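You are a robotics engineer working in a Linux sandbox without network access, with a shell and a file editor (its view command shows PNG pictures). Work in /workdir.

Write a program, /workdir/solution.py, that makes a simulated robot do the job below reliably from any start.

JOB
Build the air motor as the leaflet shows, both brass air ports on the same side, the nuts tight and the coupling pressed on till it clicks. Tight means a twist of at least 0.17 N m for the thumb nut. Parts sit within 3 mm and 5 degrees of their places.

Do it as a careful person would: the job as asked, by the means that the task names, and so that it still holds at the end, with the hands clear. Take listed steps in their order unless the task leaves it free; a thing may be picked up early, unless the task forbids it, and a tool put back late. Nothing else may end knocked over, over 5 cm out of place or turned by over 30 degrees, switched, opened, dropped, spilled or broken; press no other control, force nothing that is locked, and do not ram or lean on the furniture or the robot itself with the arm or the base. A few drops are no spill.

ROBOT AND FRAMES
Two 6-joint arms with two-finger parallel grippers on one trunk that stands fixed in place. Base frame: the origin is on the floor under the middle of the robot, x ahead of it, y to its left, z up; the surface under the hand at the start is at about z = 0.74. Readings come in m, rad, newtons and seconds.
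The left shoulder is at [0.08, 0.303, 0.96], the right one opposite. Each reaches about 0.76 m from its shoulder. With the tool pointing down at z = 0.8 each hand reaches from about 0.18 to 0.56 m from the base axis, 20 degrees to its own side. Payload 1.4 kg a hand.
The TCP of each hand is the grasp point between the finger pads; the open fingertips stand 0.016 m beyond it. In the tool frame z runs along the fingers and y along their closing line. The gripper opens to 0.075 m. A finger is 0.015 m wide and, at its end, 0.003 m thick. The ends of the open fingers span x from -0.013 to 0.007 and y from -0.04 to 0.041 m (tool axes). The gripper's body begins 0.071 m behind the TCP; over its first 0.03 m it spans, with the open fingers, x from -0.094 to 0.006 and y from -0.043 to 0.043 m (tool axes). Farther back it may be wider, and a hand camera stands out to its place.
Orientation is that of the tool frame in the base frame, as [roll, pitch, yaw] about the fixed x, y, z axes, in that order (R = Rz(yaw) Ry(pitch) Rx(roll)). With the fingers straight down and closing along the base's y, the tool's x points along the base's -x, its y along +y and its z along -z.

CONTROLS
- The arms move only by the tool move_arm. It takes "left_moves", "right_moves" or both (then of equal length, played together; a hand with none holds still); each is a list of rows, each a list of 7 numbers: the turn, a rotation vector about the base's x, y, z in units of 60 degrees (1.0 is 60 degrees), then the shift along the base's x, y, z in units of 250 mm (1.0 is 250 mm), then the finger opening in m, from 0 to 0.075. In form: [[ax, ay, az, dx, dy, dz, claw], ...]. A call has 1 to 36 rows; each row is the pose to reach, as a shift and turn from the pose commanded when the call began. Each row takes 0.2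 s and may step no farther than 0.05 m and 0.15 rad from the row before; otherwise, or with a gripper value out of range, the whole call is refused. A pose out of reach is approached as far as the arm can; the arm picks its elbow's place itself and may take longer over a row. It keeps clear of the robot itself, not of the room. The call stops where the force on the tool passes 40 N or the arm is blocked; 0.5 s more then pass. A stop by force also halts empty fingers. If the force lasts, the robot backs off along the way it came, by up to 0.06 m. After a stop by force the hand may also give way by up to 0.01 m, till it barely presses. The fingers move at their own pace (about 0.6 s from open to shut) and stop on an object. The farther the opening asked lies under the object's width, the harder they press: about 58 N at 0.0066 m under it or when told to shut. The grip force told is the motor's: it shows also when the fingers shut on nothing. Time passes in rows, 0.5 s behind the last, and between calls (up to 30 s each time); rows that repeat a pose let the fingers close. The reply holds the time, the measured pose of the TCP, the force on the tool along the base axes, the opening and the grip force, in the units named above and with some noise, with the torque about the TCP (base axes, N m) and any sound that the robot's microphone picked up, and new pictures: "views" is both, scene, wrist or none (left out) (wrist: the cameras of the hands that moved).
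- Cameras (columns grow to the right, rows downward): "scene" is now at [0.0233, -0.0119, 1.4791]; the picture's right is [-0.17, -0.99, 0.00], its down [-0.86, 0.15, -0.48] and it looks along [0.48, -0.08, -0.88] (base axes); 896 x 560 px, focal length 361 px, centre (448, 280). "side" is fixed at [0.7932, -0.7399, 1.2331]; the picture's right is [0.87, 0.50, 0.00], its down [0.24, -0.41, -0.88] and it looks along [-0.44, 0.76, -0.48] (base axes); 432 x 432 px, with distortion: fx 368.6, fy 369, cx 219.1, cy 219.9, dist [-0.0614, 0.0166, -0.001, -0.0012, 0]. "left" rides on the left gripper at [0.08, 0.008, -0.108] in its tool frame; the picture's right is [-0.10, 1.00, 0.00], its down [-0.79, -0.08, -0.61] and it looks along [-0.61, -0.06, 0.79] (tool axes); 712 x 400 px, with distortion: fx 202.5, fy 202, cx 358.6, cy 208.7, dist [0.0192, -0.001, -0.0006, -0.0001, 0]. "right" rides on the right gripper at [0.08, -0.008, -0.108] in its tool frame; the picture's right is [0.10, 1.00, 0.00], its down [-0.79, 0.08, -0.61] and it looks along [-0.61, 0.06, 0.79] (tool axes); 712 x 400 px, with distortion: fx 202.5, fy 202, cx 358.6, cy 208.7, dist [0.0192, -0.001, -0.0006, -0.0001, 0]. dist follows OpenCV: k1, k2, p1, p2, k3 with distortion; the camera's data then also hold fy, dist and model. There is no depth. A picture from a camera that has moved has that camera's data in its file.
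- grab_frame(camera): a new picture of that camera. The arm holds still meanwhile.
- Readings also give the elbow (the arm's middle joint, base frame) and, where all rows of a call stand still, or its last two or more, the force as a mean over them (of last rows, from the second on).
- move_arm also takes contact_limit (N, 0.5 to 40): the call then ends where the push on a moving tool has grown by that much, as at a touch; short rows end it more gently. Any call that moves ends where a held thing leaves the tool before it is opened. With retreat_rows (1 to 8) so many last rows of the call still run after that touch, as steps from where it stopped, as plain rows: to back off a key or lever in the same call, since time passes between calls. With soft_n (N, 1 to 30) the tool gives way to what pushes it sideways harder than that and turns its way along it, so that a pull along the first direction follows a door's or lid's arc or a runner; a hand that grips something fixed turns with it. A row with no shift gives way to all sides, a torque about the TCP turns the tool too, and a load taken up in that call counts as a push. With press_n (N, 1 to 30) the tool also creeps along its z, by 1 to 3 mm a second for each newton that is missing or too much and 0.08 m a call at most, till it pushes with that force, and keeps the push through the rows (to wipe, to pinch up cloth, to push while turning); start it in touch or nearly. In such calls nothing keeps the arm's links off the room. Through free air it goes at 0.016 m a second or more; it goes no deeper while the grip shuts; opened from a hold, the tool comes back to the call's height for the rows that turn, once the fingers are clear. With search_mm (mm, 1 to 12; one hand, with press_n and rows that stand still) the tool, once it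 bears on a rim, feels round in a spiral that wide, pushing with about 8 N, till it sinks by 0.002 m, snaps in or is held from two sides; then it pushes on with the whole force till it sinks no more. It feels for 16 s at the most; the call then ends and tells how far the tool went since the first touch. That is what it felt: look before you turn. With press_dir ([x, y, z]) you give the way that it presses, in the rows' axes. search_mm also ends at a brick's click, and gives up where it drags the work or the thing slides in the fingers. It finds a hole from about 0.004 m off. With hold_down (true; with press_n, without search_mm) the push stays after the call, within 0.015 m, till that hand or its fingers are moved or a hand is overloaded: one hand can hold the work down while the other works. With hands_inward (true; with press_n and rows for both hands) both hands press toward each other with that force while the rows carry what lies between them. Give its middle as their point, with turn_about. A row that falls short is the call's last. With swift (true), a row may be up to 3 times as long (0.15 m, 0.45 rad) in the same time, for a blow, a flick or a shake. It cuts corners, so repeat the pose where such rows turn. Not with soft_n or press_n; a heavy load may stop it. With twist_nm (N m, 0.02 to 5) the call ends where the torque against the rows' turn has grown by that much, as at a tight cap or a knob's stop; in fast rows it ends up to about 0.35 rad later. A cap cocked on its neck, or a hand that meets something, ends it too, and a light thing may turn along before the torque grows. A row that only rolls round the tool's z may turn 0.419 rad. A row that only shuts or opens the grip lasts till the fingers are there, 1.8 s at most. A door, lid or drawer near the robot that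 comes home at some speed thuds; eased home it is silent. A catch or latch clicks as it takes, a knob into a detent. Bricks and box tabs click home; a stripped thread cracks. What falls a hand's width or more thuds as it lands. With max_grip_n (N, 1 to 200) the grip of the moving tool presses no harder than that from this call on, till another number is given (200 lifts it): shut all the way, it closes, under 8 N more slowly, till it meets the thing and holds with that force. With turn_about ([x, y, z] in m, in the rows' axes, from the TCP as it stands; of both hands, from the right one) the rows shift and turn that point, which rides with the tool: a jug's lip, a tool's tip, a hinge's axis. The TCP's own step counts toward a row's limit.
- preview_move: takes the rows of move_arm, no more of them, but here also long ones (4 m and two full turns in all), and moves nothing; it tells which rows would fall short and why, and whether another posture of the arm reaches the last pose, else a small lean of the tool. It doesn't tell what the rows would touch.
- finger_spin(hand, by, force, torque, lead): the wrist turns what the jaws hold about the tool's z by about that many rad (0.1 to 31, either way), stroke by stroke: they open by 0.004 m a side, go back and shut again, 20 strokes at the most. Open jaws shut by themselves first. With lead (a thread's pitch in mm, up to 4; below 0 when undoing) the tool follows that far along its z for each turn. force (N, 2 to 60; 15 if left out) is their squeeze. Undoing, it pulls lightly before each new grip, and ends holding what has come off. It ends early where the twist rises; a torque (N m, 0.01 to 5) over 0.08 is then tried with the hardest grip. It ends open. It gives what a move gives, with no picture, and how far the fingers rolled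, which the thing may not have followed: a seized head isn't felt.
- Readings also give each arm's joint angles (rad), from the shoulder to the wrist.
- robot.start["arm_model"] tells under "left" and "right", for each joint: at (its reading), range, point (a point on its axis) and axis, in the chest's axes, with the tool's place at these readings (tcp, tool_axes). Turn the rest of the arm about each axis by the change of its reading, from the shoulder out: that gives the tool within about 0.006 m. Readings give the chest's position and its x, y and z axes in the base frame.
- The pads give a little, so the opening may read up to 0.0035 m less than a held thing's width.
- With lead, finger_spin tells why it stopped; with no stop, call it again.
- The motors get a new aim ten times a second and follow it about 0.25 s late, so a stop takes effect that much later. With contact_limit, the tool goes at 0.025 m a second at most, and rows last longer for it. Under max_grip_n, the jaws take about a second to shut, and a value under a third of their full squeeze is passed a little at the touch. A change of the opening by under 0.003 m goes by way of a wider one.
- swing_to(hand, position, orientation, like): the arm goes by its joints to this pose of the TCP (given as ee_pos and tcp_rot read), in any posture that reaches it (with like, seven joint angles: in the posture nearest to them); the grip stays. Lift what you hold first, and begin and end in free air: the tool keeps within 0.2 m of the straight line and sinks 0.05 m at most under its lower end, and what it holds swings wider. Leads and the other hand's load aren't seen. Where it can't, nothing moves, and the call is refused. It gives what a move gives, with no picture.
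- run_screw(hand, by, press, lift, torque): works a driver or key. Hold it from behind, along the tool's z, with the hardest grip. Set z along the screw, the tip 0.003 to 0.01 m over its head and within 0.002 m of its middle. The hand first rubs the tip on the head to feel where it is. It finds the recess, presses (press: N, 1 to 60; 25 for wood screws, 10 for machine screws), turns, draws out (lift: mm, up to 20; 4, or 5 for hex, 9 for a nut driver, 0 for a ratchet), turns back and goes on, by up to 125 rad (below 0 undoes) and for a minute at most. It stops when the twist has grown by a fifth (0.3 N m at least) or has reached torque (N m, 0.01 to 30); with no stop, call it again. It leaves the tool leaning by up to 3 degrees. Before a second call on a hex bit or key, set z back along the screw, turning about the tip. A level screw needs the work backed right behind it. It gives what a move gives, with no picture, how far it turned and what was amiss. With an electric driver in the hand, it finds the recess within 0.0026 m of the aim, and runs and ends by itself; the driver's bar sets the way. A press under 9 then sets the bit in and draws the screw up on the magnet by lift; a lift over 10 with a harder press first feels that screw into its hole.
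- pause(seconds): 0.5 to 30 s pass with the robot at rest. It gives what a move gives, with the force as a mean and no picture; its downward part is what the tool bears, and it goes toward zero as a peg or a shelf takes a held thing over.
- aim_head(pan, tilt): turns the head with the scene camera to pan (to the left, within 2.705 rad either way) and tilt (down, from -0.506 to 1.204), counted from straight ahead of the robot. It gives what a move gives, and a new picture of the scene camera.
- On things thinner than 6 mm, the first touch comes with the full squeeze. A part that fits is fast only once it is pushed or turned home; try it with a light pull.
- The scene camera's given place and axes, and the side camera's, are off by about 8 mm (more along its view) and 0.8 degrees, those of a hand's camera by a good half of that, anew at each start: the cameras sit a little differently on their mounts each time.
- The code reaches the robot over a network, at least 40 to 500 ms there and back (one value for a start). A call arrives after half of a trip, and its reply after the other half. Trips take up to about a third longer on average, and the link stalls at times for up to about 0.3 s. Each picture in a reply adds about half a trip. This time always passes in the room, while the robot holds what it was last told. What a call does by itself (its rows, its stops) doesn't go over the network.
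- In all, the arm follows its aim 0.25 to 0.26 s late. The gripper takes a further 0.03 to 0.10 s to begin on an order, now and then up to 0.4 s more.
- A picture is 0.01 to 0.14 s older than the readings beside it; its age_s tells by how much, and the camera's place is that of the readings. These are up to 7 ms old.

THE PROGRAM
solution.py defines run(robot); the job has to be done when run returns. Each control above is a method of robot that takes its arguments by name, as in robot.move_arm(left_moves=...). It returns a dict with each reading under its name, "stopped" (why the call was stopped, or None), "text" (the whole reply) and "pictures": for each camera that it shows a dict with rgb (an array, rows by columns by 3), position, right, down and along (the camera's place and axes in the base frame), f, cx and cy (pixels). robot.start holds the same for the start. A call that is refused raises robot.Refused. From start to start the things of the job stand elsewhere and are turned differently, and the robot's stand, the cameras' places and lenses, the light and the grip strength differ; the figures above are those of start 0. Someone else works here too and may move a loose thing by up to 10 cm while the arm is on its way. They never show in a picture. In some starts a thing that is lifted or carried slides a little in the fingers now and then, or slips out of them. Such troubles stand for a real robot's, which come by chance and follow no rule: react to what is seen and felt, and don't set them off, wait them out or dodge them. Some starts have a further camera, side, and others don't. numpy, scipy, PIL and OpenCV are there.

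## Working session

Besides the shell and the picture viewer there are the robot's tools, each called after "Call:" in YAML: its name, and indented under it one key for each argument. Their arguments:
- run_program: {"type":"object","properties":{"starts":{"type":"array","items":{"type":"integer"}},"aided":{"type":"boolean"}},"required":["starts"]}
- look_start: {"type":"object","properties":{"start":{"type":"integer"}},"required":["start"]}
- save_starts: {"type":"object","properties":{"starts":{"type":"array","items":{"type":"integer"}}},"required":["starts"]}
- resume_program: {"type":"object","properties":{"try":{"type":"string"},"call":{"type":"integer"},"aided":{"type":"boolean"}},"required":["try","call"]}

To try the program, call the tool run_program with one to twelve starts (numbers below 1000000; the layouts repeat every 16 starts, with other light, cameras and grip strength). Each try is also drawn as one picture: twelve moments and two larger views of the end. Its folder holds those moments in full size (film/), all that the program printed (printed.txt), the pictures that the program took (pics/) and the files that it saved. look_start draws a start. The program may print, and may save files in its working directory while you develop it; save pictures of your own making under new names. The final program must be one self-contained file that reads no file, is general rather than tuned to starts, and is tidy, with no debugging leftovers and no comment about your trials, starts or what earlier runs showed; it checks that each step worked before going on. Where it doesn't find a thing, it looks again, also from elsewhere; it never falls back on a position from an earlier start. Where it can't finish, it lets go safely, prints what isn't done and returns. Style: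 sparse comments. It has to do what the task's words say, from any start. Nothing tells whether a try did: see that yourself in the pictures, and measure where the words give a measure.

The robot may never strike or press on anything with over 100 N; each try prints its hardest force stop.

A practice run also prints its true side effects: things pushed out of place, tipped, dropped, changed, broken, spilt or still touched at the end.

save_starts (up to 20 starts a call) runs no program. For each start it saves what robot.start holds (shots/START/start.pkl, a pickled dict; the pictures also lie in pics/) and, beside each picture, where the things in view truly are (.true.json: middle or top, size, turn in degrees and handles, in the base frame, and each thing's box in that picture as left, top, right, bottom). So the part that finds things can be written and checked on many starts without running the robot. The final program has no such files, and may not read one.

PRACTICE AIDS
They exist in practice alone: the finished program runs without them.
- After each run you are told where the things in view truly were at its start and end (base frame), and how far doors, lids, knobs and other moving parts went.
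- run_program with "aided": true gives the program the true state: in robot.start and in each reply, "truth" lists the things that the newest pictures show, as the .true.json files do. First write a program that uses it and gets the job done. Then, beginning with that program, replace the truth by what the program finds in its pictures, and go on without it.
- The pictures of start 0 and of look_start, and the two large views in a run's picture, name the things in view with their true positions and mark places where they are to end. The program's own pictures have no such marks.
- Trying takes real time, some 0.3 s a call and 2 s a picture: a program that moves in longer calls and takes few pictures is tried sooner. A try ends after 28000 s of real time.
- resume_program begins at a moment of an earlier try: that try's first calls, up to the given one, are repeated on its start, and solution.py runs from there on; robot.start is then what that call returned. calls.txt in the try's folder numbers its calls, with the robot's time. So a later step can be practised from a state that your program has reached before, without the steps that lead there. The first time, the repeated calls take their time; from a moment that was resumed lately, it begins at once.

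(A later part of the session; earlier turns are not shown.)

Call:
run_program:
  starts: [208,209,210,211,212,213,214,215,216,217,218,219]

```text
start 208: the program ran to its end; ended at 1570 s after 898 calls; force stops 0; side effects: none; picture: runs/040_start208/film.png
truly, at the start (base frame, m): motor base middle [0.398, -0.231, 0.781], turned 7.0 degrees; motor cylinder middle [0.491, -0.011, 0.76], turned -147.0 degrees; slotted rotor middle [0.643, 0.226, 0.779], turned -76.0 degrees; end plate middle [0.235, -0.333, 0.747], turned 13.0 degrees; ball bearing middle [0.525, 0.145, 0.77], turned -90.0 degrees; ball bearing middle [0.525, 0.095, 0.77], turned -90.0 degrees; fibre vane middle [0.52, -0.2, 0.765], turned 0.0 degrees; fibre vane middle [0.52, -0.24, 0.765], turned 0.0 degrees; fibre vane middle [0.52, -0.28, 0.765], turned 0.0 degrees; fibre vane middle [0.52, -0.32, 0.765], turned 0.0 degrees; thumb nut middle [0.624, -0.144, 0.753], turned -10.0 degrees; thumb nut middle [0.628, -0.325, 0.753], turned -129.0 degrees; drive coupling middle [0.392, -0.086, 0.756], turned 109.0 degrees
truly, at the end (base frame, m): motor base middle [0.343, 0.003, 0.781], turned 80.0 degrees; motor cylinder middle [0.343, 0.003, 0.776], turned 80.0 degrees; slotted rotor middle [0.341, 0.003, 0.786], turned -8.0 degrees; end plate middle [0.341, 0.004, 0.803], turned -100.0 degrees; ball bearing middle [0.341, 0.003, 0.806], turned -133.0 degrees; ball bearing middle [0.341, 0.003, 0.752], turned -133.0 degrees; fibre vane middle [0.339, -0.01, 0.775], turned 80.0 degrees; fibre vane middle [0.328, 0.005, 0.775], turned -7.0 degrees; fibre vane middle [0.343, 0.016, 0.775], turned -100.0 degrees; fibre vane middle [0.354, 0.001, 0.775], turned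 171.0 degrees; thumb nut middle [0.336, -0.028, 0.823], turned -32.0 degrees; thumb nut middle [0.347, 0.035, 0.823], turned -166.0 degrees; drive coupling middle [0.341, 0.003, 0.828], turned -170.0 degrees
The air motor is built.

start 209: the program ran to its end; ended at 1769 s after 893 calls; force stops 0; side effects: none; picture: runs/040_start209/film.png
truly, at the start (base frame, m): motor base middle [0.563, 0.148, 0.781], turned -137.0 degrees; motor cylinder middle [0.368, 0.055, 0.76], turned -166.0 degrees; slotted rotor middle [0.362, 0.214, 0.779], turned 114.0 degrees; end plate middle [0.439, -0.362, 0.747], turned 23.0 degrees; ball bearing middle [0.522, 0.313, 0.765], turned -82.0 degrees; ball bearing middle [0.525, 0.245, 0.77], turned -90.0 degrees; fibre vane middle [0.52, -0.05, 0.765], turned 0.0 degrees; fibre vane middle [0.52, -0.09, 0.765], turned 0.0 degrees; fibre vane middle [0.52, -0.13, 0.765], turned 0.0 degrees; fibre vane middle [0.52, -0.17, 0.765], turned 0.0 degrees; thumb nut middle [0.53, 0.041, 0.753], turned -114.0 degrees; thumb nut middle [0.41, -0.084, 0.753], turned -117.0 degrees; drive coupling middle [0.631, 0.292, 0.756], turned 84.0 degrees
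truly, at the end (base frame, m): motor base middle [0.343, 0.007, 0.781], turned 83.0 degrees; motor cylinder middle [0.343, 0.007, 0.776], turned 83.0 degrees; slotted rotor middle [0.342, 0.007, 0.786], turned 170.0 degrees; end plate middle [0.342, 0.007, 0.803], turned 83.0 degrees; ball bearing middle [0.342, 0.007, 0.806], turned 140.0 degrees; ball bearing middle [0.342, 0.007, 0.752], turned 117.0 degrees; fibre vane middle [0.339, -0.007, 0.775], turned 80.0 degrees; fibre vane middle [0.326, 0.01, 0.775], turned -13.0 degrees; fibre vane middle [0.344, 0.02, 0.775], turned -101.0 degrees; fibre vane middle [0.354, 0.005, 0.775], turned 170.0 degrees; thumb nut middle [0.345, 0.039, 0.823], turned -164.0 degrees; thumb nut middle [0.338, -0.025, 0.823], turned -164.0 degrees; drive coupling middle [0.342, 0.007, 0.828], turned 0.0 degrees
The air motor is built.

start 210: the program ran to its end; ended at 1942 s after 1092 calls; force stops 0; side effects: none; picture: runs/040_start210/film.png
truly, at the start (base frame, m): motor base middle [0.485, 0.132, 0.781], turned -140.0 degrees; motor cylinder middle [0.543, 0.45, 0.76], turned -132.0 degrees; slotted rotor middle [0.581, 0.177, 0.779], turned -74.0 degrees; end plate middle [0.333, 0.025, 0.747], turned -19.0 degrees; ball bearing middle [0.525, 0.295, 0.77], turned -90.0 degrees; ball bearing middle [0.525, 0.245, 0.77], turned -90.0 degrees; fibre vane middle [0.52, -0.05, 0.765], turned 0.0 degrees; fibre vane middle [0.52, -0.09, 0.765], turned 0.0 degrees; fibre vane middle [0.52, -0.13, 0.765], turned 0.0 degrees; fibre vane middle [0.52, -0.17, 0.765], turned 0.0 degrees; thumb nut middle [0.632, 0.02, 0.753], turned 140.0 degrees; thumb nut middle [0.351, -0.122, 0.753], turned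 20.0 degrees; drive coupling middle [0.607, 0.295, 0.756], turned -59.0 degrees
truly, at the end (base frame, m): motor base middle [0.341, -0.003, 0.781], turned 88.0 degrees; motor cylinder middle [0.341, -0.003, 0.776], turned 88.0 degrees; slotted rotor middle [0.339, -0.003, 0.786], turned -2.0 degrees; end plate middle [0.339, -0.003, 0.803], turned -92.0 degrees; ball bearing middle [0.339, -0.003, 0.806], turned -137.0 degrees; ball bearing middle [0.339, -0.003, 0.752], turned -122.0 degrees; fibre vane middle [0.339, -0.016, 0.775], turned 86.0 degrees; fibre vane middle [0.326, -0.003, 0.775], turned -1.0 degrees; fibre vane middle [0.34, 0.01, 0.775], turned -93.0 degrees; fibre vane middle [0.352, -0.004, 0.775], turned 178.0 degrees; thumb nut middle [0.34, 0.029, 0.823], turned 67.0 degrees; thumb nut middle [0.338, -0.035, 0.823], turned -24.0 degrees; drive coupling middle [0.339, -0.003, 0.828], turned 118.0 degrees
The air motor is built.

start 211: the program ran to its end; ended at 2055 s after 952 calls; force stops 0; side effects: none; picture: runs/040_start211/film.png
truly, at the start (base frame, m): motor base middle [0.469, 0.176, 0.781], turned -123.0 degrees; motor cylinder middle [0.357, 0.1, 0.76], turned 72.0 degrees; slotted rotor middle [0.384, 0.301, 0.779], turned 124.0 degrees; end plate middle [0.501, -0.305, 0.747], turned -34.0 degrees; ball bearing middle [0.569, 0.261, 0.765], turned -87.0 degrees; ball bearing middle [0.575, 0.195, 0.77], turned -90.0 degrees; fibre vane middle [0.57, -0.1, 0.765], turned 0.0 degrees; fibre vane middle [0.57, -0.14, 0.765], turned 0.0 degrees; fibre vane middle [0.57, -0.18, 0.765], turned 0.0 degrees; fibre vane middle [0.57, -0.22, 0.765], turned 0.0 degrees; thumb nut middle [0.411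, -0.13, 0.753], turned 176.0 degrees; thumb nut middle [0.505, -0.138, 0.753], turned -20.0 degrees; drive coupling middle [0.759, 0.297, 0.756], turned 156.0 degrees
truly, at the end (base frame, m): motor base middle [0.341, -0.012, 0.781], turned 89.0 degrees; motor cylinder middle [0.341, -0.012, 0.776], turned 89.0 degrees; slotted rotor middle [0.339, -0.012, 0.786], turned -178.0 degrees; end plate middle [0.34, -0.012, 0.803], turned 89.0 degrees; ball bearing middle [0.339, -0.013, 0.806], turned 123.0 degrees; ball bearing middle [0.339, -0.012, 0.752], turned -170.0 degrees; fibre vane middle [0.34, -0.027, 0.775], turned 89.0 degrees; fibre vane middle [0.325, -0.013, 0.775], turned 2.0 degrees; fibre vane middle [0.339, 0.001, 0.775], turned -90.0 degrees; fibre vane middle [0.352, -0.012, 0.775], turned -180.0 degrees; thumb nut middle [0.339, -0.044, 0.823], turned 156.0 degrees; thumb nut middle [0.341, 0.02, 0.823], turned -69.0 degrees; drive coupling middle [0.339, -0.012, 0.828], turned 78.0 degrees
The air motor is built.

start 212: the program ran to its end; ended at 984 s after 550 calls; force stops 0; side effects: none; picture: runs/040_start212/film.png
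truly, at the start (base frame, m): motor base middle [0.547, 0.023, 0.781], turned 19.0 degrees; motor cylinder middle [0.367, 0.156, 0.76], turned -72.0 degrees; slotted rotor middle [0.381, 0.283, 0.779], turned 139.0 degrees; end plate middle [0.427, -0.051, 0.747], turned -164.0 degrees; ball bearing middle [0.525, 0.194, 0.77], turned -98.0 degrees; ball bearing middle [0.525, 0.145, 0.77], turned -90.0 degrees; fibre vane middle [0.52, -0.15, 0.765], turned 0.0 degrees; fibre vane middle [0.52, -0.19, 0.765], turned 0.0 degrees; fibre vane middle [0.52, -0.23, 0.765], turned 0.0 degrees; fibre vane middle [0.52, -0.27, 0.765], turned 0.0 degrees; thumb nut middle [0.436, -0.251, 0.753], turned -169.0 degrees; thumb nut middle [0.267, -0.066, 0.753], turned -32.0 degrees; drive coupling middle [0.41, 0.346, 0.756], turned 3.0 degrees
truly, at the end (base frame, m): motor base middle [0.339, 0.005, 0.781], turned 88.0 degrees; motor cylinder middle [0.339, 0.005, 0.776], turned 88.0 degrees; slotted rotor middle [0.337, 0.004, 0.786], turned -179.0 degrees; end plate middle [0.337, 0.005, 0.803], turned -92.0 degrees; ball bearing middle [0.324, 0.019, 0.814], turned -148.0 degrees; ball bearing middle [0.337, 0.005, 0.752], turned -126.0 degrees; fibre vane middle [0.337, -0.008, 0.775], turned 88.0 degrees; fibre vane middle [0.322, 0.004, 0.775], turned -3.0 degrees; fibre vane middle [0.337, 0.018, 0.775], turned -92.0 degrees; fibre vane middle [0.35, 0.005, 0.775], turned 178.0 degrees; thumb nut middle [0.436, -0.251, 0.753], turned -169.0 degrees; thumb nut middle [0.267, -0.066, 0.753], turned -32.0 degrees; drive coupling middle [0.41, 0.346, 0.756], turned 3.0 degrees
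Stopped, since no hand can take the bearing. Not done: the upper bearing, starting nut 1, starting nut 2, running down nut 1, running down nut 2, tightening nut 1, tightening nut 2, the coupling.

start 213: the program ran to its end; ended at 1622 s after 924 calls; force stops 0; side effects: none; picture: runs/040_start213/film.png
truly, at the start (base frame, m): motor base middle [0.408, 0.246, 0.781], turned 79.0 degrees; motor cylinder middle [0.303, 0.403, 0.76], turned -7.0 degrees; slotted rotor middle [0.26, 0.231, 0.779], turned -134.0 degrees; end plate middle [0.334, 0.122, 0.747], turned 117.0 degrees; ball bearing middle [0.521, 0.436, 0.76], turned -100.0 degrees; ball bearing middle [0.525, 0.345, 0.77], turned -90.0 degrees; fibre vane middle [0.52, 0.05, 0.765], turned 0.0 degrees; fibre vane middle [0.52, 0.01, 0.765], turned 0.0 degrees; fibre vane middle [0.52, -0.03, 0.765], turned 0.0 degrees; fibre vane middle [0.52, -0.07, 0.765], turned 0.0 degrees; thumb nut middle [0.575, 0.225, 0.753], turned -76.0 degrees; thumb nut middle [0.604, 0.003, 0.753], turned 15.0 degrees; drive coupling middle [0.587, 0.388, 0.756], turned -66.0 degrees
truly, at the end (base frame, m): motor base middle [0.345, 0.002, 0.781], turned 84.0 degrees; motor cylinder middle [0.345, 0.002, 0.776], turned 85.0 degrees; slotted rotor middle [0.344, 0.002, 0.786], turned -98.0 degrees; end plate middle [0.344, 0.003, 0.803], turned 84.0 degrees; ball bearing middle [0.344, 0.002, 0.806], turned -107.0 degrees; ball bearing middle [0.344, 0.002, 0.752], turned -174.0 degrees; fibre vane middle [0.346, 0.015, 0.775], turned -98.0 degrees; fibre vane middle [0.342, -0.012, 0.775], turned 82.0 degrees; fibre vane middle [0.331, 0.004, 0.775], turned -10.0 degrees; fibre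 vane middle [0.356, 0.001, 0.775], turned 172.0 degrees; thumb nut middle [0.347, 0.034, 0.823], turned -160.0 degrees; thumb nut middle [0.34, -0.029, 0.823], turned -73.0 degrees; drive coupling middle [0.344, 0.002, 0.828], turned -42.0 degrees
The air motor is built.

start 214: the program ran to its end; ended at 1795 s after 1041 calls; force stops 0; side effects: none; picture: runs/040_start214/film.png
truly, at the start (base frame, m): motor base middle [0.691, 0.292, 0.781], turned -123.0 degrees; motor cylinder middle [0.451, 0.045, 0.76], turned -160.0 degrees; slotted rotor middle [0.433, 0.223, 0.779], turned 90.0 degrees; end plate middle [0.267, -0.016, 0.747], turned 77.0 degrees; ball bearing middle [0.525, 0.234, 0.76], turned -92.0 degrees; ball bearing middle [0.525, 0.145, 0.77], turned -90.0 degrees; fibre vane middle [0.52, -0.15, 0.765], turned 0.0 degrees; fibre vane middle [0.52, -0.19, 0.765], turned 0.0 degrees; fibre vane middle [0.52, -0.23, 0.765], turned 0.0 degrees; fibre vane middle [0.52, -0.27, 0.765], turned 0.0 degrees; thumb nut middle [0.334, -0.184, 0.753], turned 69.0 degrees; thumb nut middle [0.587, -0.335, 0.753], turned -92.0 degrees; drive coupling middle [0.338, 0.042, 0.756], turned -179.0 degrees
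truly, at the end (base frame, m): motor base middle [0.353, -0.044, 0.781], turned 87.0 degrees; motor cylinder middle [0.353, -0.044, 0.776], turned 87.0 degrees; slotted rotor middle [0.351, -0.043, 0.786], turned 178.0 degrees; end plate middle [0.352, -0.043, 0.803], turned 87.0 degrees; ball bearing middle [0.351, -0.043, 0.806], turned -91.0 degrees; ball bearing middle [0.351, -0.043, 0.752], turned -83.0 degrees; fibre vane middle [0.352, -0.03, 0.775], turned -92.0 degrees; thumb nut middle [0.35, -0.075, 0.823], turned 19.0 degrees; thumb nut middle [0.353, -0.012, 0.823], turned -116.0 degrees; drive coupling middle [0.351, -0.043, 0.828], turned 164.0 degrees
The air motor is built.

start 215: the program ran to its end; ended at 1873 s after 917 calls; force stops 0; side effects: none; picture: runs/040_start215/film.png
truly, at the start (base frame, m): motor base middle [0.504, -0.004, 0.781], turned -161.0 degrees; motor cylinder middle [0.542, 0.105, 0.76], turned -1.0 degrees; slotted rotor middle [0.362, 0.329, 0.779], turned 73.0 degrees; end plate middle [0.409, -0.201, 0.747], turned -102.0 degrees; ball bearing middle [0.524, 0.281, 0.76], turned -89.0 degrees; ball bearing middle [0.525, 0.195, 0.77], turned -90.0 degrees; fibre vane middle [0.52, -0.1, 0.765], turned 0.0 degrees; fibre vane middle [0.52, -0.14, 0.765], turned 0.0 degrees; fibre vane middle [0.52, -0.18, 0.765], turned 0.0 degrees; fibre vane middle [0.52, -0.22, 0.765], turned 0.0 degrees; thumb nut middle [0.477, -0.291, 0.753], turned 66.0 degrees; thumb nut middle [0.617, -0.362, 0.753], turned 103.0 degrees; drive coupling middle [0.686, 0.227, 0.756], turned -179.0 degrees
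truly, at the end (base frame, m): motor base middle [0.339, 0.0, 0.781], turned 85.0 degrees; motor cylinder middle [0.339, 0.0, 0.776], turned 85.0 degrees; slotted rotor middle [0.338, 0.0, 0.786], turned 81.0 degrees; end plate middle [0.338, 0.0, 0.803], turned -95.0 degrees; ball bearing middle [0.338, 0.0, 0.806], turned -174.0 degrees; ball bearing middle [0.338, 0.0, 0.752], turned -106.0 degrees; fibre vane middle [0.335, -0.015, 0.775], turned 79.0 degrees; fibre vane middle [0.323, 0.002, 0.775], turned -9.0 degrees; fibre vane middle [0.34, 0.013, 0.775], turned -99.0 degrees; fibre vane middle [0.35, -0.002, 0.775], turned 171.0 degrees; thumb nut middle [0.335, -0.032, 0.823], turned 20.0 degrees; thumb nut middle [0.341, 0.032, 0.823], turned 109.0 degrees; drive coupling middle [0.338, 0.0, 0.828], turned 128.0 degrees
The air motor is built.

start 216: the program ran to its end; ended at 1919 s after 903 calls; force stops 0; side effects: none; picture: runs/040_start216/film.png
truly, at the start (base frame, m): motor base middle [0.423, 0.248, 0.781], turned 56.0 degrees; motor cylinder middle [0.426, -0.067, 0.76], turned -51.0 degrees; slotted rotor middle [0.537, 0.116, 0.779], turned -54.0 degrees; end plate middle [0.414, -0.292, 0.747], turned -35.0 degrees; ball bearing middle [0.575, 0.245, 0.77], turned -90.0 degrees; ball bearing middle [0.575, 0.195, 0.77], turned -90.0 degrees; fibre vane middle [0.57, -0.1, 0.765], turned 0.0 degrees; fibre vane middle [0.57, -0.14, 0.765], turned 0.0 degrees; fibre vane middle [0.57, -0.18, 0.765], turned 0.0 degrees; fibre vane middle [0.57, -0.22, 0.765], turned 0.0 degrees; thumb nut middle [0.627, -0.122, 0.753], turned -146.0 degrees; thumb nut middle [0.5, -0.207, 0.753], turned -168.0 degrees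; drive coupling middle [0.364, 0.063, 0.756], turned 130.0 degrees
truly, at the end (base frame, m): motor base middle [0.322, -0.018, 0.781], turned 89.0 degrees; motor cylinder middle [0.322, -0.017, 0.776], turned 89.0 degrees; slotted rotor middle [0.321, -0.018, 0.786], turned 0.0 degrees; end plate middle [0.321, -0.017, 0.803], turned 89.0 degrees; ball bearing middle [0.321, -0.017, 0.806], turned -136.0 degrees; ball bearing middle [0.321, -0.017, 0.752], turned -125.0 degrees; fibre vane middle [0.321, -0.03, 0.775], turned 90.0 degrees; fibre vane middle [0.306, -0.018, 0.775], turned -2.0 degrees; fibre vane middle [0.321, -0.005, 0.775], turned -90.0 degrees; fibre vane middle [0.334, -0.018, 0.775], turned 179.0 degrees; thumb nut middle [0.321, 0.015, 0.823], turned -159.0 degrees; thumb nut middle [0.32, -0.049, 0.823], turned 156.0 degrees; drive coupling middle [0.321, -0.017, 0.828], turned 174.0 degrees
The air motor is built.

start 217: the program ran to its end; ended at 1973 s after 947 calls; force stops 0; side effects: none; picture: runs/040_start217/film.png
truly, at the start (base frame, m): motor base middle [0.583, -0.276, 0.781], turned 114.0 degrees; motor cylinder middle [0.368, -0.187, 0.76], turned -91.0 degrees; slotted rotor middle [0.589, 0.004, 0.779], turned -167.0 degrees; end plate middle [0.437, -0.417, 0.747], turned 158.0 degrees; ball bearing middle [0.53, 0.114, 0.76], turned -96.0 degrees; ball bearing middle [0.525, 0.045, 0.77], turned -90.0 degrees; fibre vane middle [0.52, -0.25, 0.765], turned 0.0 degrees; fibre vane middle [0.52, -0.29, 0.765], turned 0.0 degrees; fibre vane middle [0.52, -0.33, 0.765], turned 0.0 degrees; fibre vane middle [0.52, -0.37, 0.765], turned 0.0 degrees; thumb nut middle [0.257, -0.292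, 0.753], turned -161.0 degrees; thumb nut middle [0.464, -0.099, 0.753], turned 123.0 degrees; drive coupling middle [0.423, 0.04, 0.756], turned 1.0 degrees
truly, at the end (base frame, m): motor base middle [0.34, -0.002, 0.781], turned 76.0 degrees; motor cylinder middle [0.34, -0.002, 0.776], turned 76.0 degrees; slotted rotor middle [0.339, -0.002, 0.786], turned -102.0 degrees; end plate middle [0.339, -0.002, 0.803], turned -104.0 degrees; ball bearing middle [0.339, -0.002, 0.806], turned 145.0 degrees; ball bearing middle [0.339, -0.002, 0.752], turned -159.0 degrees; fibre vane middle [0.336, -0.016, 0.775], turned 77.0 degrees; fibre vane middle [0.325, 0.001, 0.775], turned -15.0 degrees; fibre vane middle [0.342, 0.011, 0.775], turned -103.0 degrees; fibre vane middle [0.351, -0.005, 0.775], turned 167.0 degrees; thumb nut middle [0.347, 0.029, 0.823], turned 99.0 degrees; thumb nut middle [0.331, -0.033, 0.823], turned 54.0 degrees; drive coupling middle [0.339, -0.002, 0.828], turned -73.0 degrees
The air motor is built.

start 218: the program ran to its end; ended at 1636 s after 933 calls; force stops 0; side effects: none; picture: runs/040_start218/film.png
truly, at the start (base frame, m): motor base middle [0.415, 0.008, 0.781], turned -118.0 degrees; motor cylinder middle [0.325, 0.196, 0.76], turned -126.0 degrees; slotted rotor middle [0.487, 0.294, 0.779], turned -174.0 degrees; end plate middle [0.461, 0.124, 0.747], turned -92.0 degrees; ball bearing middle [0.354, 0.389, 0.76], turned -40.0 degrees; ball bearing middle [0.41, 0.332, 0.77], turned -45.0 degrees; fibre vane middle [0.615, 0.12, 0.765], turned 45.0 degrees; fibre vane middle [0.643, 0.092, 0.765], turned 45.0 degrees; fibre vane middle [0.672, 0.063, 0.765], turned 45.0 degrees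; fibre vane middle [0.7, 0.035, 0.765], turned 45.0 degrees; thumb nut middle [0.561, -0.199, 0.753], turned -33.0 degrees; thumb nut middle [0.634, 0.186, 0.753], turned -35.0 degrees; drive coupling middle [0.42, 0.217, 0.756], turned 22.0 degrees; leaflet middle [0.633, 0.397, 0.873], turned -44.0 degrees
truly, at the end (base frame, m): motor base middle [0.361, 0.001, 0.781], turned 82.0 degrees; motor cylinder middle [0.361, 0.001, 0.776], turned 82.0 degrees; slotted rotor middle [0.36, 0.002, 0.786], turned -94.0 degrees; end plate middle [0.36, 0.002, 0.803], turned -98.0 degrees; ball bearing middle [0.36, 0.002, 0.806], turned -79.0 degrees; ball bearing middle [0.36, 0.002, 0.752], turned -131.0 degrees; fibre vane middle [0.359, -0.012, 0.775], turned 84.0 degrees; fibre vane middle [0.345, 0.003, 0.775], turned -7.0 degrees; fibre vane middle [0.361, 0.015, 0.775], turned -95.0 degrees; fibre vane middle [0.373, 0.001, 0.775], turned 175.0 degrees; thumb nut middle [0.356, -0.03, 0.823], turned -75.0 degrees; thumb nut middle [0.364, 0.033, 0.823], turned -120.0 degrees; drive coupling middle [0.36, 0.002, 0.828], turned -46.0 degrees; leaflet middle [0.633, 0.397, 0.873], turned -44.0 degrees
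The air motor is built.

start 219: the program ran to its end; ended at 1658 s after 854 calls; force stops 0; side effects: none; picture: runs/040_start219/film.png
truly, at the start (base frame, m): motor base middle [0.386, -0.144, 0.781], turned -15.0 degrees; motor cylinder middle [0.433, 0.088, 0.76], turned -44.0 degrees; slotted rotor middle [0.532, 0.09, 0.779], turned 129.0 degrees; end plate middle [0.609, -0.336, 0.747], turned 78.0 degrees; ball bearing middle [0.523, 0.22, 0.76], turned -80.0 degrees; ball bearing middle [0.527, 0.169, 0.76], turned -87.0 degrees; fibre vane middle [0.52, -0.15, 0.765], turned 0.0 degrees; fibre vane middle [0.52, -0.19, 0.765], turned 0.0 degrees; fibre vane middle [0.52, -0.23, 0.765], turned 0.0 degrees; fibre vane middle [0.52, -0.27, 0.765], turned 0.0 degrees; thumb nut middle [0.364, -0.392, 0.753], turned -43.0 degrees; thumb nut middle [0.472, -0.001, 0.753], turned -87.0 degrees; drive coupling middle [0.341, 0.37, 0.756], turned 110.0 degrees
truly, at the end (base frame, m): motor base middle [0.339, 0.009, 0.781], turned 80.0 degrees; motor cylinder middle [0.339, 0.009, 0.776], turned 80.0 degrees; slotted rotor middle [0.338, 0.009, 0.786], turned 169.0 degrees; end plate middle [0.338, 0.009, 0.803], turned 80.0 degrees; ball bearing middle [0.338, 0.009, 0.806], turned -179.0 degrees; fibre vane middle [0.335, -0.004, 0.775], turned 77.0 degrees; fibre vane middle [0.325, 0.012, 0.775], turned -12.0 degrees; fibre vane middle [0.34, 0.022, 0.775], turned -102.0 degrees; fibre vane middle [0.35, 0.007, 0.775], turned 169.0 degrees; thumb nut middle [0.344, 0.04, 0.823], turned -33.0 degrees; thumb nut middle [0.332, -0.023, 0.823], turned -167.0 degrees; drive coupling middle [0.338, 0.009, 0.828], turned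 9.0 degrees
The air motor is built.
```

```bash
cd /workdir; ls runs/040_start212; ls runs/040_start212/pics | tail -50 | tr '\n' ' '; wc -l runs/040_start212/calls.txt; tail -110 runs/040_start212/calls.txt | cut -c1-200
```

```text
calls.txt
film
film.png
pics
printed.txt
solution.py
518_left.json 518_left.png 522_left.json 522_left.png 525_left.json 525_left.png 529_left.json 529_left.png 533_left.json 533_left.png 535_left.json 535_left.png 539_left.json 539_left.png 549_left.json 549_left.png 556_left.json 556_left.png 558_left.json 558_left.png 560_left.json 560_left.png 569_left.json 569_left.png 571_left.json 571_left.png 573_left.json 573_left.png 581_left.json 581_left.png 583_left.json 583_left.png 584_left.json 584_left.png 586_left.json 586_left.png 588_left.json 588_left.png 590_left.json 590_left.png 596_scene.json 596_scene.png 597_scene.json 597_scene.png 598_scene.json 598_scene.png 599_scene.json 599_scene.png 600_scene.json 600_scene.png 550 runs/040_start212/calls.txt
441 767.8 s move_arm
442 767.9 s grab_frame
443 770.3 s move_arm
444 771.5 s move_arm
445 772.7 s move_arm
446 772.8 s grab_frame
447 774.8 s move_arm
448 776.0 s move_arm
449 777.6 s move_arm
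450 779.2 s move_arm
451 781.0 s move_arm
452 782.8 s move_arm
453 784.2 s move_arm
454 785.4 s move_arm
455 786.4 s move_arm
456 787.4 s move_arm
457 789.2 s move_arm
458 789.3 s grab_frame
459 797.7 s move_arm
460 802.4 s move_arm
461 802.5 s grab_frame
462 804.4 s move_arm
463 805.6 s move_arm
464 805.6 s grab_frame
465 807.3 s move_arm
466 808.4 s move_arm
467 809.4 s move_arm
468 809.5 s grab_frame
469 811.3 s move_arm
470 812.5 s move_arm
471 812.6 s grab_frame
472 814.4 s move_arm
473 815.6 s move_arm
474 816.6 s move_arm
475 816.7 s grab_frame
476 818.3 s move_arm
477 819.5 s move_arm
478 819.6 s grab_frame
479 821.5 s move_arm
480 822.7 s move_arm
481 823.7 s move_arm
482 823.8 s grab_frame
483 825.3 s move_arm
484 826.7 s move_arm
485 826.8 s grab_frame
486 832.1 s move_arm
487 832.2 s grab_frame
488 834.5 s move_arm
489 835.8 s move_arm
490 837.0 s move_arm
491 837.0 s grab_frame
492 839.0 s move_arm
493 840.2 s move_arm
494 842.0 s move_arm
495 843.8 s move_arm
496 848.6 s move_arm
497 849.6 s move_arm
498 850.6 s move_arm
499 852.3 s move_arm
500 853.5 s move_arm
501 853.5 s grab_frame
502 856.0 s move_arm
503 857.8 s move_arm
504 859.0 s move_arm
505 860.0 s move_arm
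506 861.7 s move_arm
507 862.6 s move_arm
508 862.7 s grab_frame
509 864.8 s pause
510 864.9 s grab_frame
511 867.3 s move_arm
512 867.4 s grab_frame
513 869.5 s move_arm
514 871.5 s move_arm
515 872.7 s move_arm
516 877.6 s move_arm
517 878.6 s move_arm
518 880.2 s move_arm
519 881.2 s move_arm
520 881.3 s grab_frame
521 883.3 s pause
522 883.4 s grab_frame
523 885.5 s move_arm
524 885.6 s grab_frame
525 887.9 s move_arm
526 889.9 s move_arm
527 891.3 s move_arm
528 896.1 s move_arm
529 897.4 s move_arm
530 899.1 s move_arm
531 900.1 s move_arm
532 900.1 s grab_frame
533 902.3 s pause
534 902.4 s grab_frame
535 903.2 s grab_frame
536 905.4 s pause
537 905.5 s grab_frame
538 909.5 s move_arm
539 909.6 s grab_frame
540 912.2 s pause
541 912.3 s grab_frame
542 914.4 s move_arm
543 915.4 s move_arm
544 916.8 s move_arm
545 921.1 s move_arm
546 922.1 s aim_head
547 937.8 s aim_head
548 952.8 s aim_head
549 969.8 s aim_head
550 983.6 s aim_head
```

View /workdir/runs/040_start212/film.png

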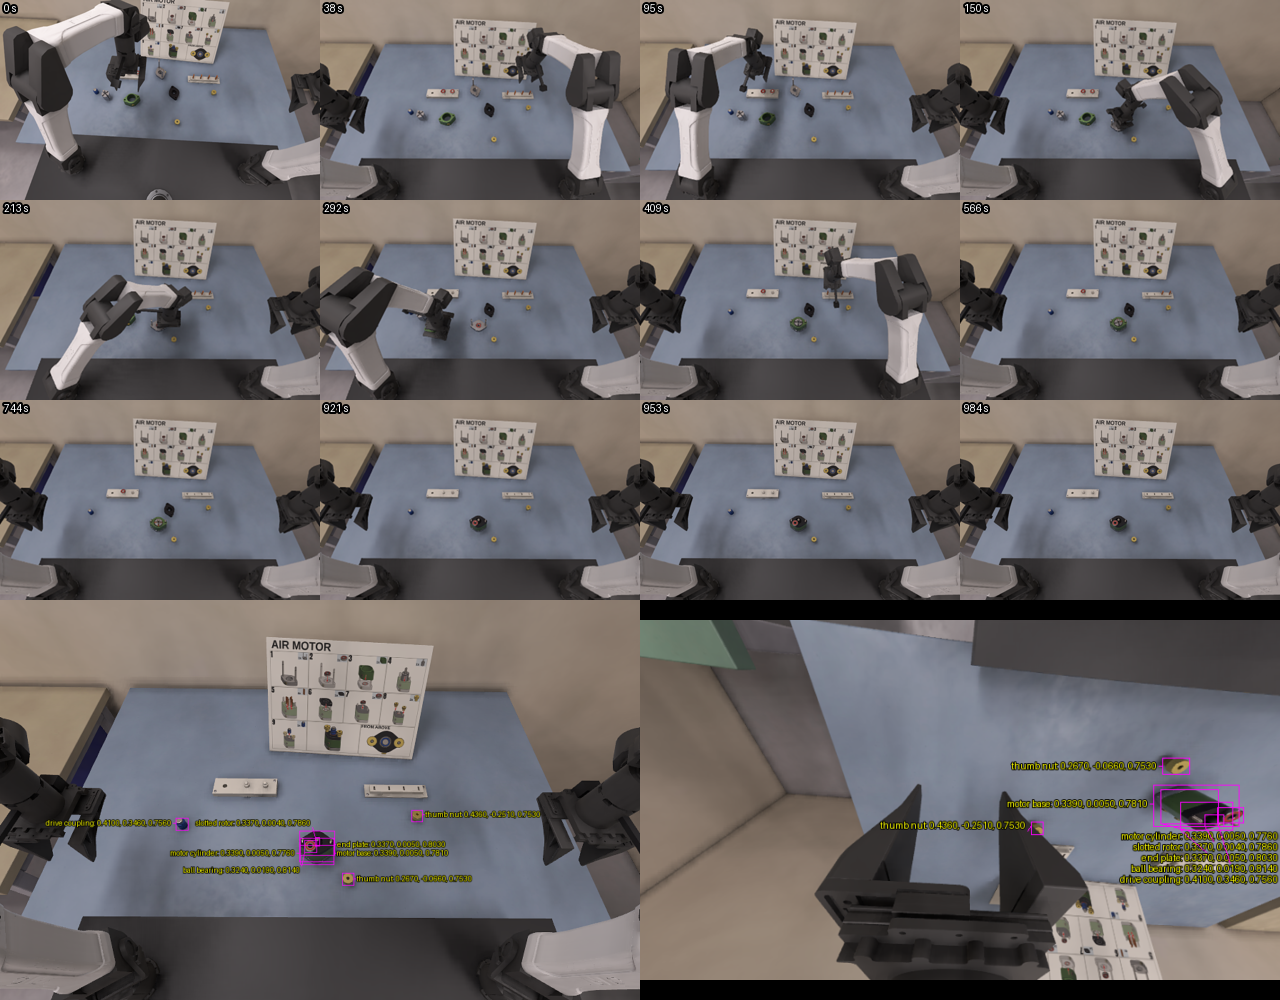

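```bash
cd /workdir && cat dev/mont.py; python3 - <<'EOF'
import cv2,numpy as np,glob,os
fs=sorted(glob.glob('runs/040_start212/pics/*_left.png'))
fs=[f for f in fs if int(os.path.basename(f)[:3])>=500]
print([os.path.basename(f)[:3] for f in fs])
ims=[]
for f in fs[:20]:
    im=cv2.imread(f)[100:330,230:490]
    im=cv2.resize(im,None,fx=1.5,fy=1.5,interpolation=cv2.INTER_CUBIC)
    cv2.putText(im,os.path.basename(f)[:3],(5,20),0,0.7,(0,255,255),2); ims.append(im)
while len(ims)%5: ims.append(ims[0]*0)
cv2.imwrite('w/a.png',np.vstack([np.hstack(ims[i:i+5]) for i in range(0,len(ims),5)]))
EOF
```

```text
import sys,cv2,numpy as np,glob
# mont.py run n1 n2 ... [box=x0,y0,x1,y1 in original px] [s=scale] [raw=1] [c=cols]
run=sorted(glob.glob('/workdir/runs/%s*'%sys.argv[1]))[0]; o=dict(a.split('=') for a in sys.argv[2:] if '=' in a); ns=[int(a) for a in sys.argv[2:] if '=' not in a]
box=[int(v) for v in o.get('box','276,120,436,260').split(',')]; s=float(o.get('s',3)); c=int(o.get('c',3)); ims=[]
for n in ns:
    if 'raw' in o:
        p=sorted(glob.glob(run+'/raw%04d.png'%n))[0]; im=cv2.imread(p); k=1
    else: im=cv2.imread(run+'/o%04d.jpg'%n); k=2
    im=cv2.resize(im[box[1]*k:box[3]*k,box[0]*k:box[2]*k],None,fx=s/k,fy=s/k,interpolation=cv2.INTER_CUBIC if s>=k else cv2.INTER_AREA)
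    if 'g' in o: im=(255*(im/255.)**float(o['g'])).astype(np.uint8)
    cv2.putText(im,str(n),(4,14),0,0.5,(255,255,255)); ims.append(im)
while len(ims)%c: ims.append(ims[0]*0)
cv2.imwrite('/workdir/w/a.png',np.vstack([np.hstack(ims[i:i+c]) for i in range(0,len(ims),c)]))
['508', '511', '515', '518', '522', '525', '529', '533', '535', '539', '549', '556', '558', '560', '569', '571', '573', '581', '583', '584', '586', '588', '590']
```

View /workdir/w/a.png

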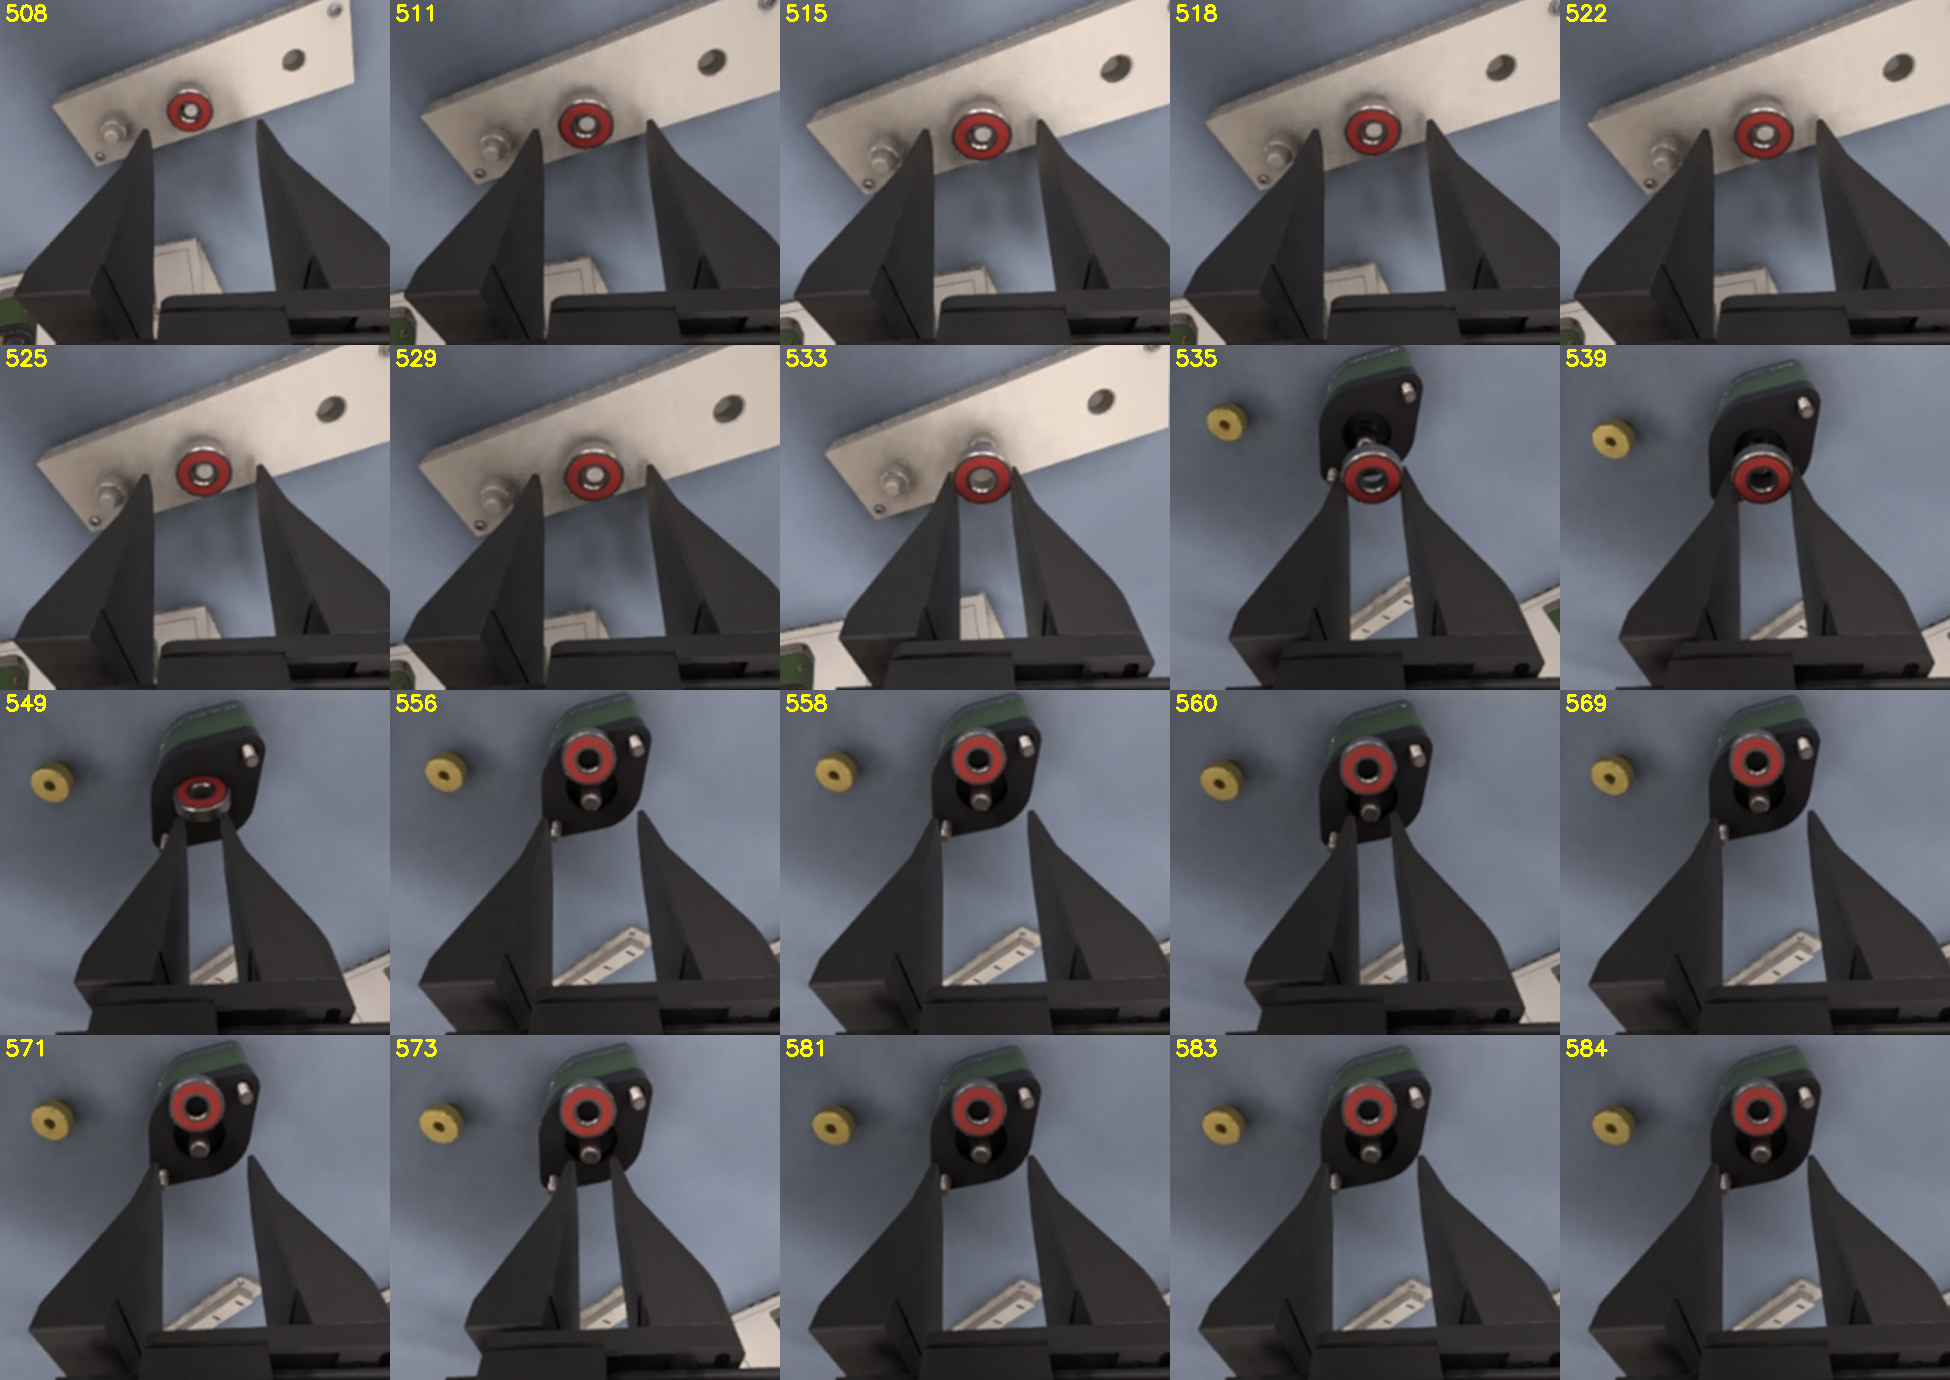

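```bash
cd /workdir && cp solution.py w/safe_040.py && cat > solution.py <<'EOF'
import numpy as np
def run(robot):
    print(robot.start["text"][:1500])
    r = robot.grab_frame(camera="left")
    for t in r.get("truth", []):
        if any(k in str(t.get("name")) for k in ("bearing", "rotor", "plate")): print(t)
EOF
```

```text
(no output)
```

Call:
resume_program:
  try: "040_start212"
  call: 493
  aided: true

```text
start 212: the program ran to its end; ended at 839 s after 1 calls; force stops 0; side effects: vm bearing0 is still touched; picture: runs/041_start212/film.png
truly, at the start (base frame, m): motor base middle [0.547, 0.023, 0.781], turned 19.0 degrees; motor cylinder middle [0.367, 0.156, 0.76], turned -72.0 degrees; slotted rotor middle [0.381, 0.283, 0.779], turned 139.0 degrees; end plate middle [0.427, -0.051, 0.747], turned -164.0 degrees; ball bearing middle [0.525, 0.194, 0.77], turned -98.0 degrees; ball bearing middle [0.525, 0.145, 0.77], turned -90.0 degrees; fibre vane middle [0.52, -0.15, 0.765], turned 0.0 degrees; fibre vane middle [0.52, -0.19, 0.765], turned 0.0 degrees; fibre vane middle [0.52, -0.23, 0.765], turned 0.0 degrees; fibre vane middle [0.52, -0.27, 0.765], turned 0.0 degrees; thumb nut middle [0.436, -0.251, 0.753], turned -169.0 degrees; thumb nut middle [0.267, -0.066, 0.753], turned -32.0 degrees; drive coupling middle [0.41, 0.346, 0.756], turned 3.0 degrees
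truly, at the end (base frame, m): motor base middle [0.338, 0.005, 0.781], turned 89.0 degrees; motor cylinder middle [0.338, 0.005, 0.776], turned 89.0 degrees; slotted rotor middle [0.337, 0.005, 0.786], turned 176.0 degrees; end plate middle [0.337, 0.005, 0.803], turned -91.0 degrees; ball bearing middle [0.334, 0.01, 0.836], turned -131.0 degrees; ball bearing middle [0.337, 0.005, 0.752], turned -125.0 degrees; fibre vane middle [0.336, -0.009, 0.775], turned 83.0 degrees; fibre vane middle [0.322, 0.006, 0.775], turned -7.0 degrees; fibre vane middle [0.337, 0.018, 0.775], turned -97.0 degrees; fibre vane middle [0.349, 0.004, 0.775], turned 174.0 degrees; thumb nut middle [0.436, -0.251, 0.753], turned -169.0 degrees; thumb nut middle [0.267, -0.066, 0.753], turned -32.0 degrees; drive coupling middle [0.41, 0.346, 0.756], turned 3.0 degrees; leaflet middle [0.742, -0.069, 0.873], turned -94.0 degrees
clock: 838.8
left_ee_pos: [0.3262, -0.0277, 0.8504]
left_tcp_rot: [3.133, 0.089, 2.299]
left_wrist_force: [1.3, -0.4, 0.9]
left_mean force: [0.09, 0.36, -0.11]
left_torque: [0.01, 0.01, -0.04]
left_finger_gap: 0.0237
left_finger_force: 59.7
left_joint angles: [0.888, 0.749, 0.0, 1.302, 1.002, 1.585, 0.045]
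left_elbow: [0.1881, 0.1467, 1.1527]
right_ee_pos: [0.2439, -0.4365, 0.9492]
right_tcp_rot: [3.136, -0.026, -3.094]
right_wrist_force: [-0.4, -0.5, -0.1]
right_mean force: [0.48, -0.09, 0.04]
right_torque: [-0.01, 0.02, 0.01]
right_finger_gap: 0.0627
right_finger_force: 0.1
right_joint angles: [-0.527, 0.002, 0.0, 1.951, 1.213, 1.581, -0.574]
right_elbow: [0.0776, -0.3087, 1.2272]
left joints allow a turn about the tool's z of: [2.094, -2.094]
chest position: [-0.0, -0.0001, 0.9601]
chest axes: [[1.0, 0.0, 0.0], [0.0, 1.0, 0.0], [0.0, 0.0, 1.0]]
head pan, tilt: [0.002, 1.002]
{'name': 'slotted rotor', 'centre': [0.337, 0.005, 0.786], 'size': [0.036, 0.036, 0.077], 'yaw': 176.0, 'tilt': 0, 'foot_top_z': [0.747, 0.824]}
{'name': 'end plate', 'centre': [0.337, 0.005, 0.803], 'size': [0.08, 0.054, 0.014], 'yaw': -91.0, 'tilt': 0, 'foot_top_z': [0.796, 0.81]}
{'name': 'ball bearing', 'centre': [0.334, 0.01, 0.836], 'size': [0.026, 0.026, 0.008], 'yaw': -131.0, 'tilt': 4, 'foot_top_z': [0.832, 0.841]}
{'name': 'ball bearing', 'centre': [0.337, 0.005, 0.752], 'size': [0.026, 0.026, 0.008], 'yaw': -125.0, 'tilt': 0, 'foot_top_z': [0.748, 0.756]}
```

Call:
resume_program:
  try: "040_start212"
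  call: 494
  aided: true

```text
start 212: the program ran to its end; ended at 841 s after 1 calls; force stops 0; side effects: vm bearing0 is still touched; picture: runs/042_start212/film.png
truly, at the start (base frame, m): motor base middle [0.547, 0.023, 0.781], turned 19.0 degrees; motor cylinder middle [0.367, 0.156, 0.76], turned -72.0 degrees; slotted rotor middle [0.381, 0.283, 0.779], turned 139.0 degrees; end plate middle [0.427, -0.051, 0.747], turned -164.0 degrees; ball bearing middle [0.525, 0.194, 0.77], turned -98.0 degrees; ball bearing middle [0.525, 0.145, 0.77], turned -90.0 degrees; fibre vane middle [0.52, -0.15, 0.765], turned 0.0 degrees; fibre vane middle [0.52, -0.19, 0.765], turned 0.0 degrees; fibre vane middle [0.52, -0.23, 0.765], turned 0.0 degrees; fibre vane middle [0.52, -0.27, 0.765], turned 0.0 degrees; thumb nut middle [0.436, -0.251, 0.753], turned -169.0 degrees; thumb nut middle [0.267, -0.066, 0.753], turned -32.0 degrees; drive coupling middle [0.41, 0.346, 0.756], turned 3.0 degrees
truly, at the end (base frame, m): motor base middle [0.338, 0.005, 0.781], turned 89.0 degrees; motor cylinder middle [0.338, 0.005, 0.776], turned 89.0 degrees; slotted rotor middle [0.337, 0.005, 0.786], turned 176.0 degrees; end plate middle [0.337, 0.005, 0.803], turned -91.0 degrees; ball bearing middle [0.334, 0.01, 0.829], turned -131.0 degrees; thumb nut middle [0.436, -0.251, 0.753], turned -169.0 degrees; thumb nut middle [0.267, -0.066, 0.753], turned -32.0 degrees; drive coupling middle [0.41, 0.346, 0.756], turned 3.0 degrees; leaflet middle [0.742, -0.069, 0.873], turned -94.0 degrees
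clock: 840.6
left_ee_pos: [0.3259, -0.0281, 0.8433]
left_tcp_rot: [3.133, 0.091, 2.299]
left_wrist_force: [1.2, -0.3, 0.9]
left_mean force: [1.65, -1.58, 0.4]
left_torque: [0.02, 0.01, -0.04]
left_finger_gap: 0.0237
left_finger_force: 59.7
left_joint angles: [0.89, 0.756, 0.0, 1.319, 0.977, 1.585, 0.047]
left_elbow: [0.1881, 0.1457, 1.1517]
right_ee_pos: [0.2439, -0.4365, 0.9492]
right_tcp_rot: [3.136, -0.026, -3.094]
right_wrist_force: [-0.4, -0.5, -0.1]
right_mean force: [0.47, -0.09, 0.03]
right_torque: [-0.01, 0.02, 0.01]
right_finger_gap: 0.0627
right_finger_force: 0.1
right_joint angles: [-0.527, 0.002, 0.0, 1.951, 1.213, 1.581, -0.574]
right_elbow: [0.0776, -0.3087, 1.2272]
left joints allow a turn about the tool's z of: [2.094, -2.094]
chest position: [-0.0, -0.0001, 0.9601]
chest axes: [[1.0, 0.0, 0.0], [0.0, 1.0, 0.0], [0.0, 0.0, 1.0]]
head pan, tilt: [0.002, 1.002]
{'name': 'slotted rotor', 'centre': [0.337, 0.005, 0.786], 'size': [0.036, 0.036, 0.077], 'yaw': 176.0, 'tilt': 0, 'foot_top_z': [0.747, 0.824]}
{'name': 'end plate', 'centre': [0.337, 0.005, 0.803], 'size': [0.08, 0.054, 0.014], 'yaw': -91.0, 'tilt': 0, 'foot_top_z': [0.796, 0.81]}
{'name': 'ball bearing', 'centre': [0.334, 0.01, 0.829], 'size': [0.026, 0.026, 0.008], 'yaw': -131.0, 'tilt': 4, 'foot_top_z': [0.825, 0.834]}
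```

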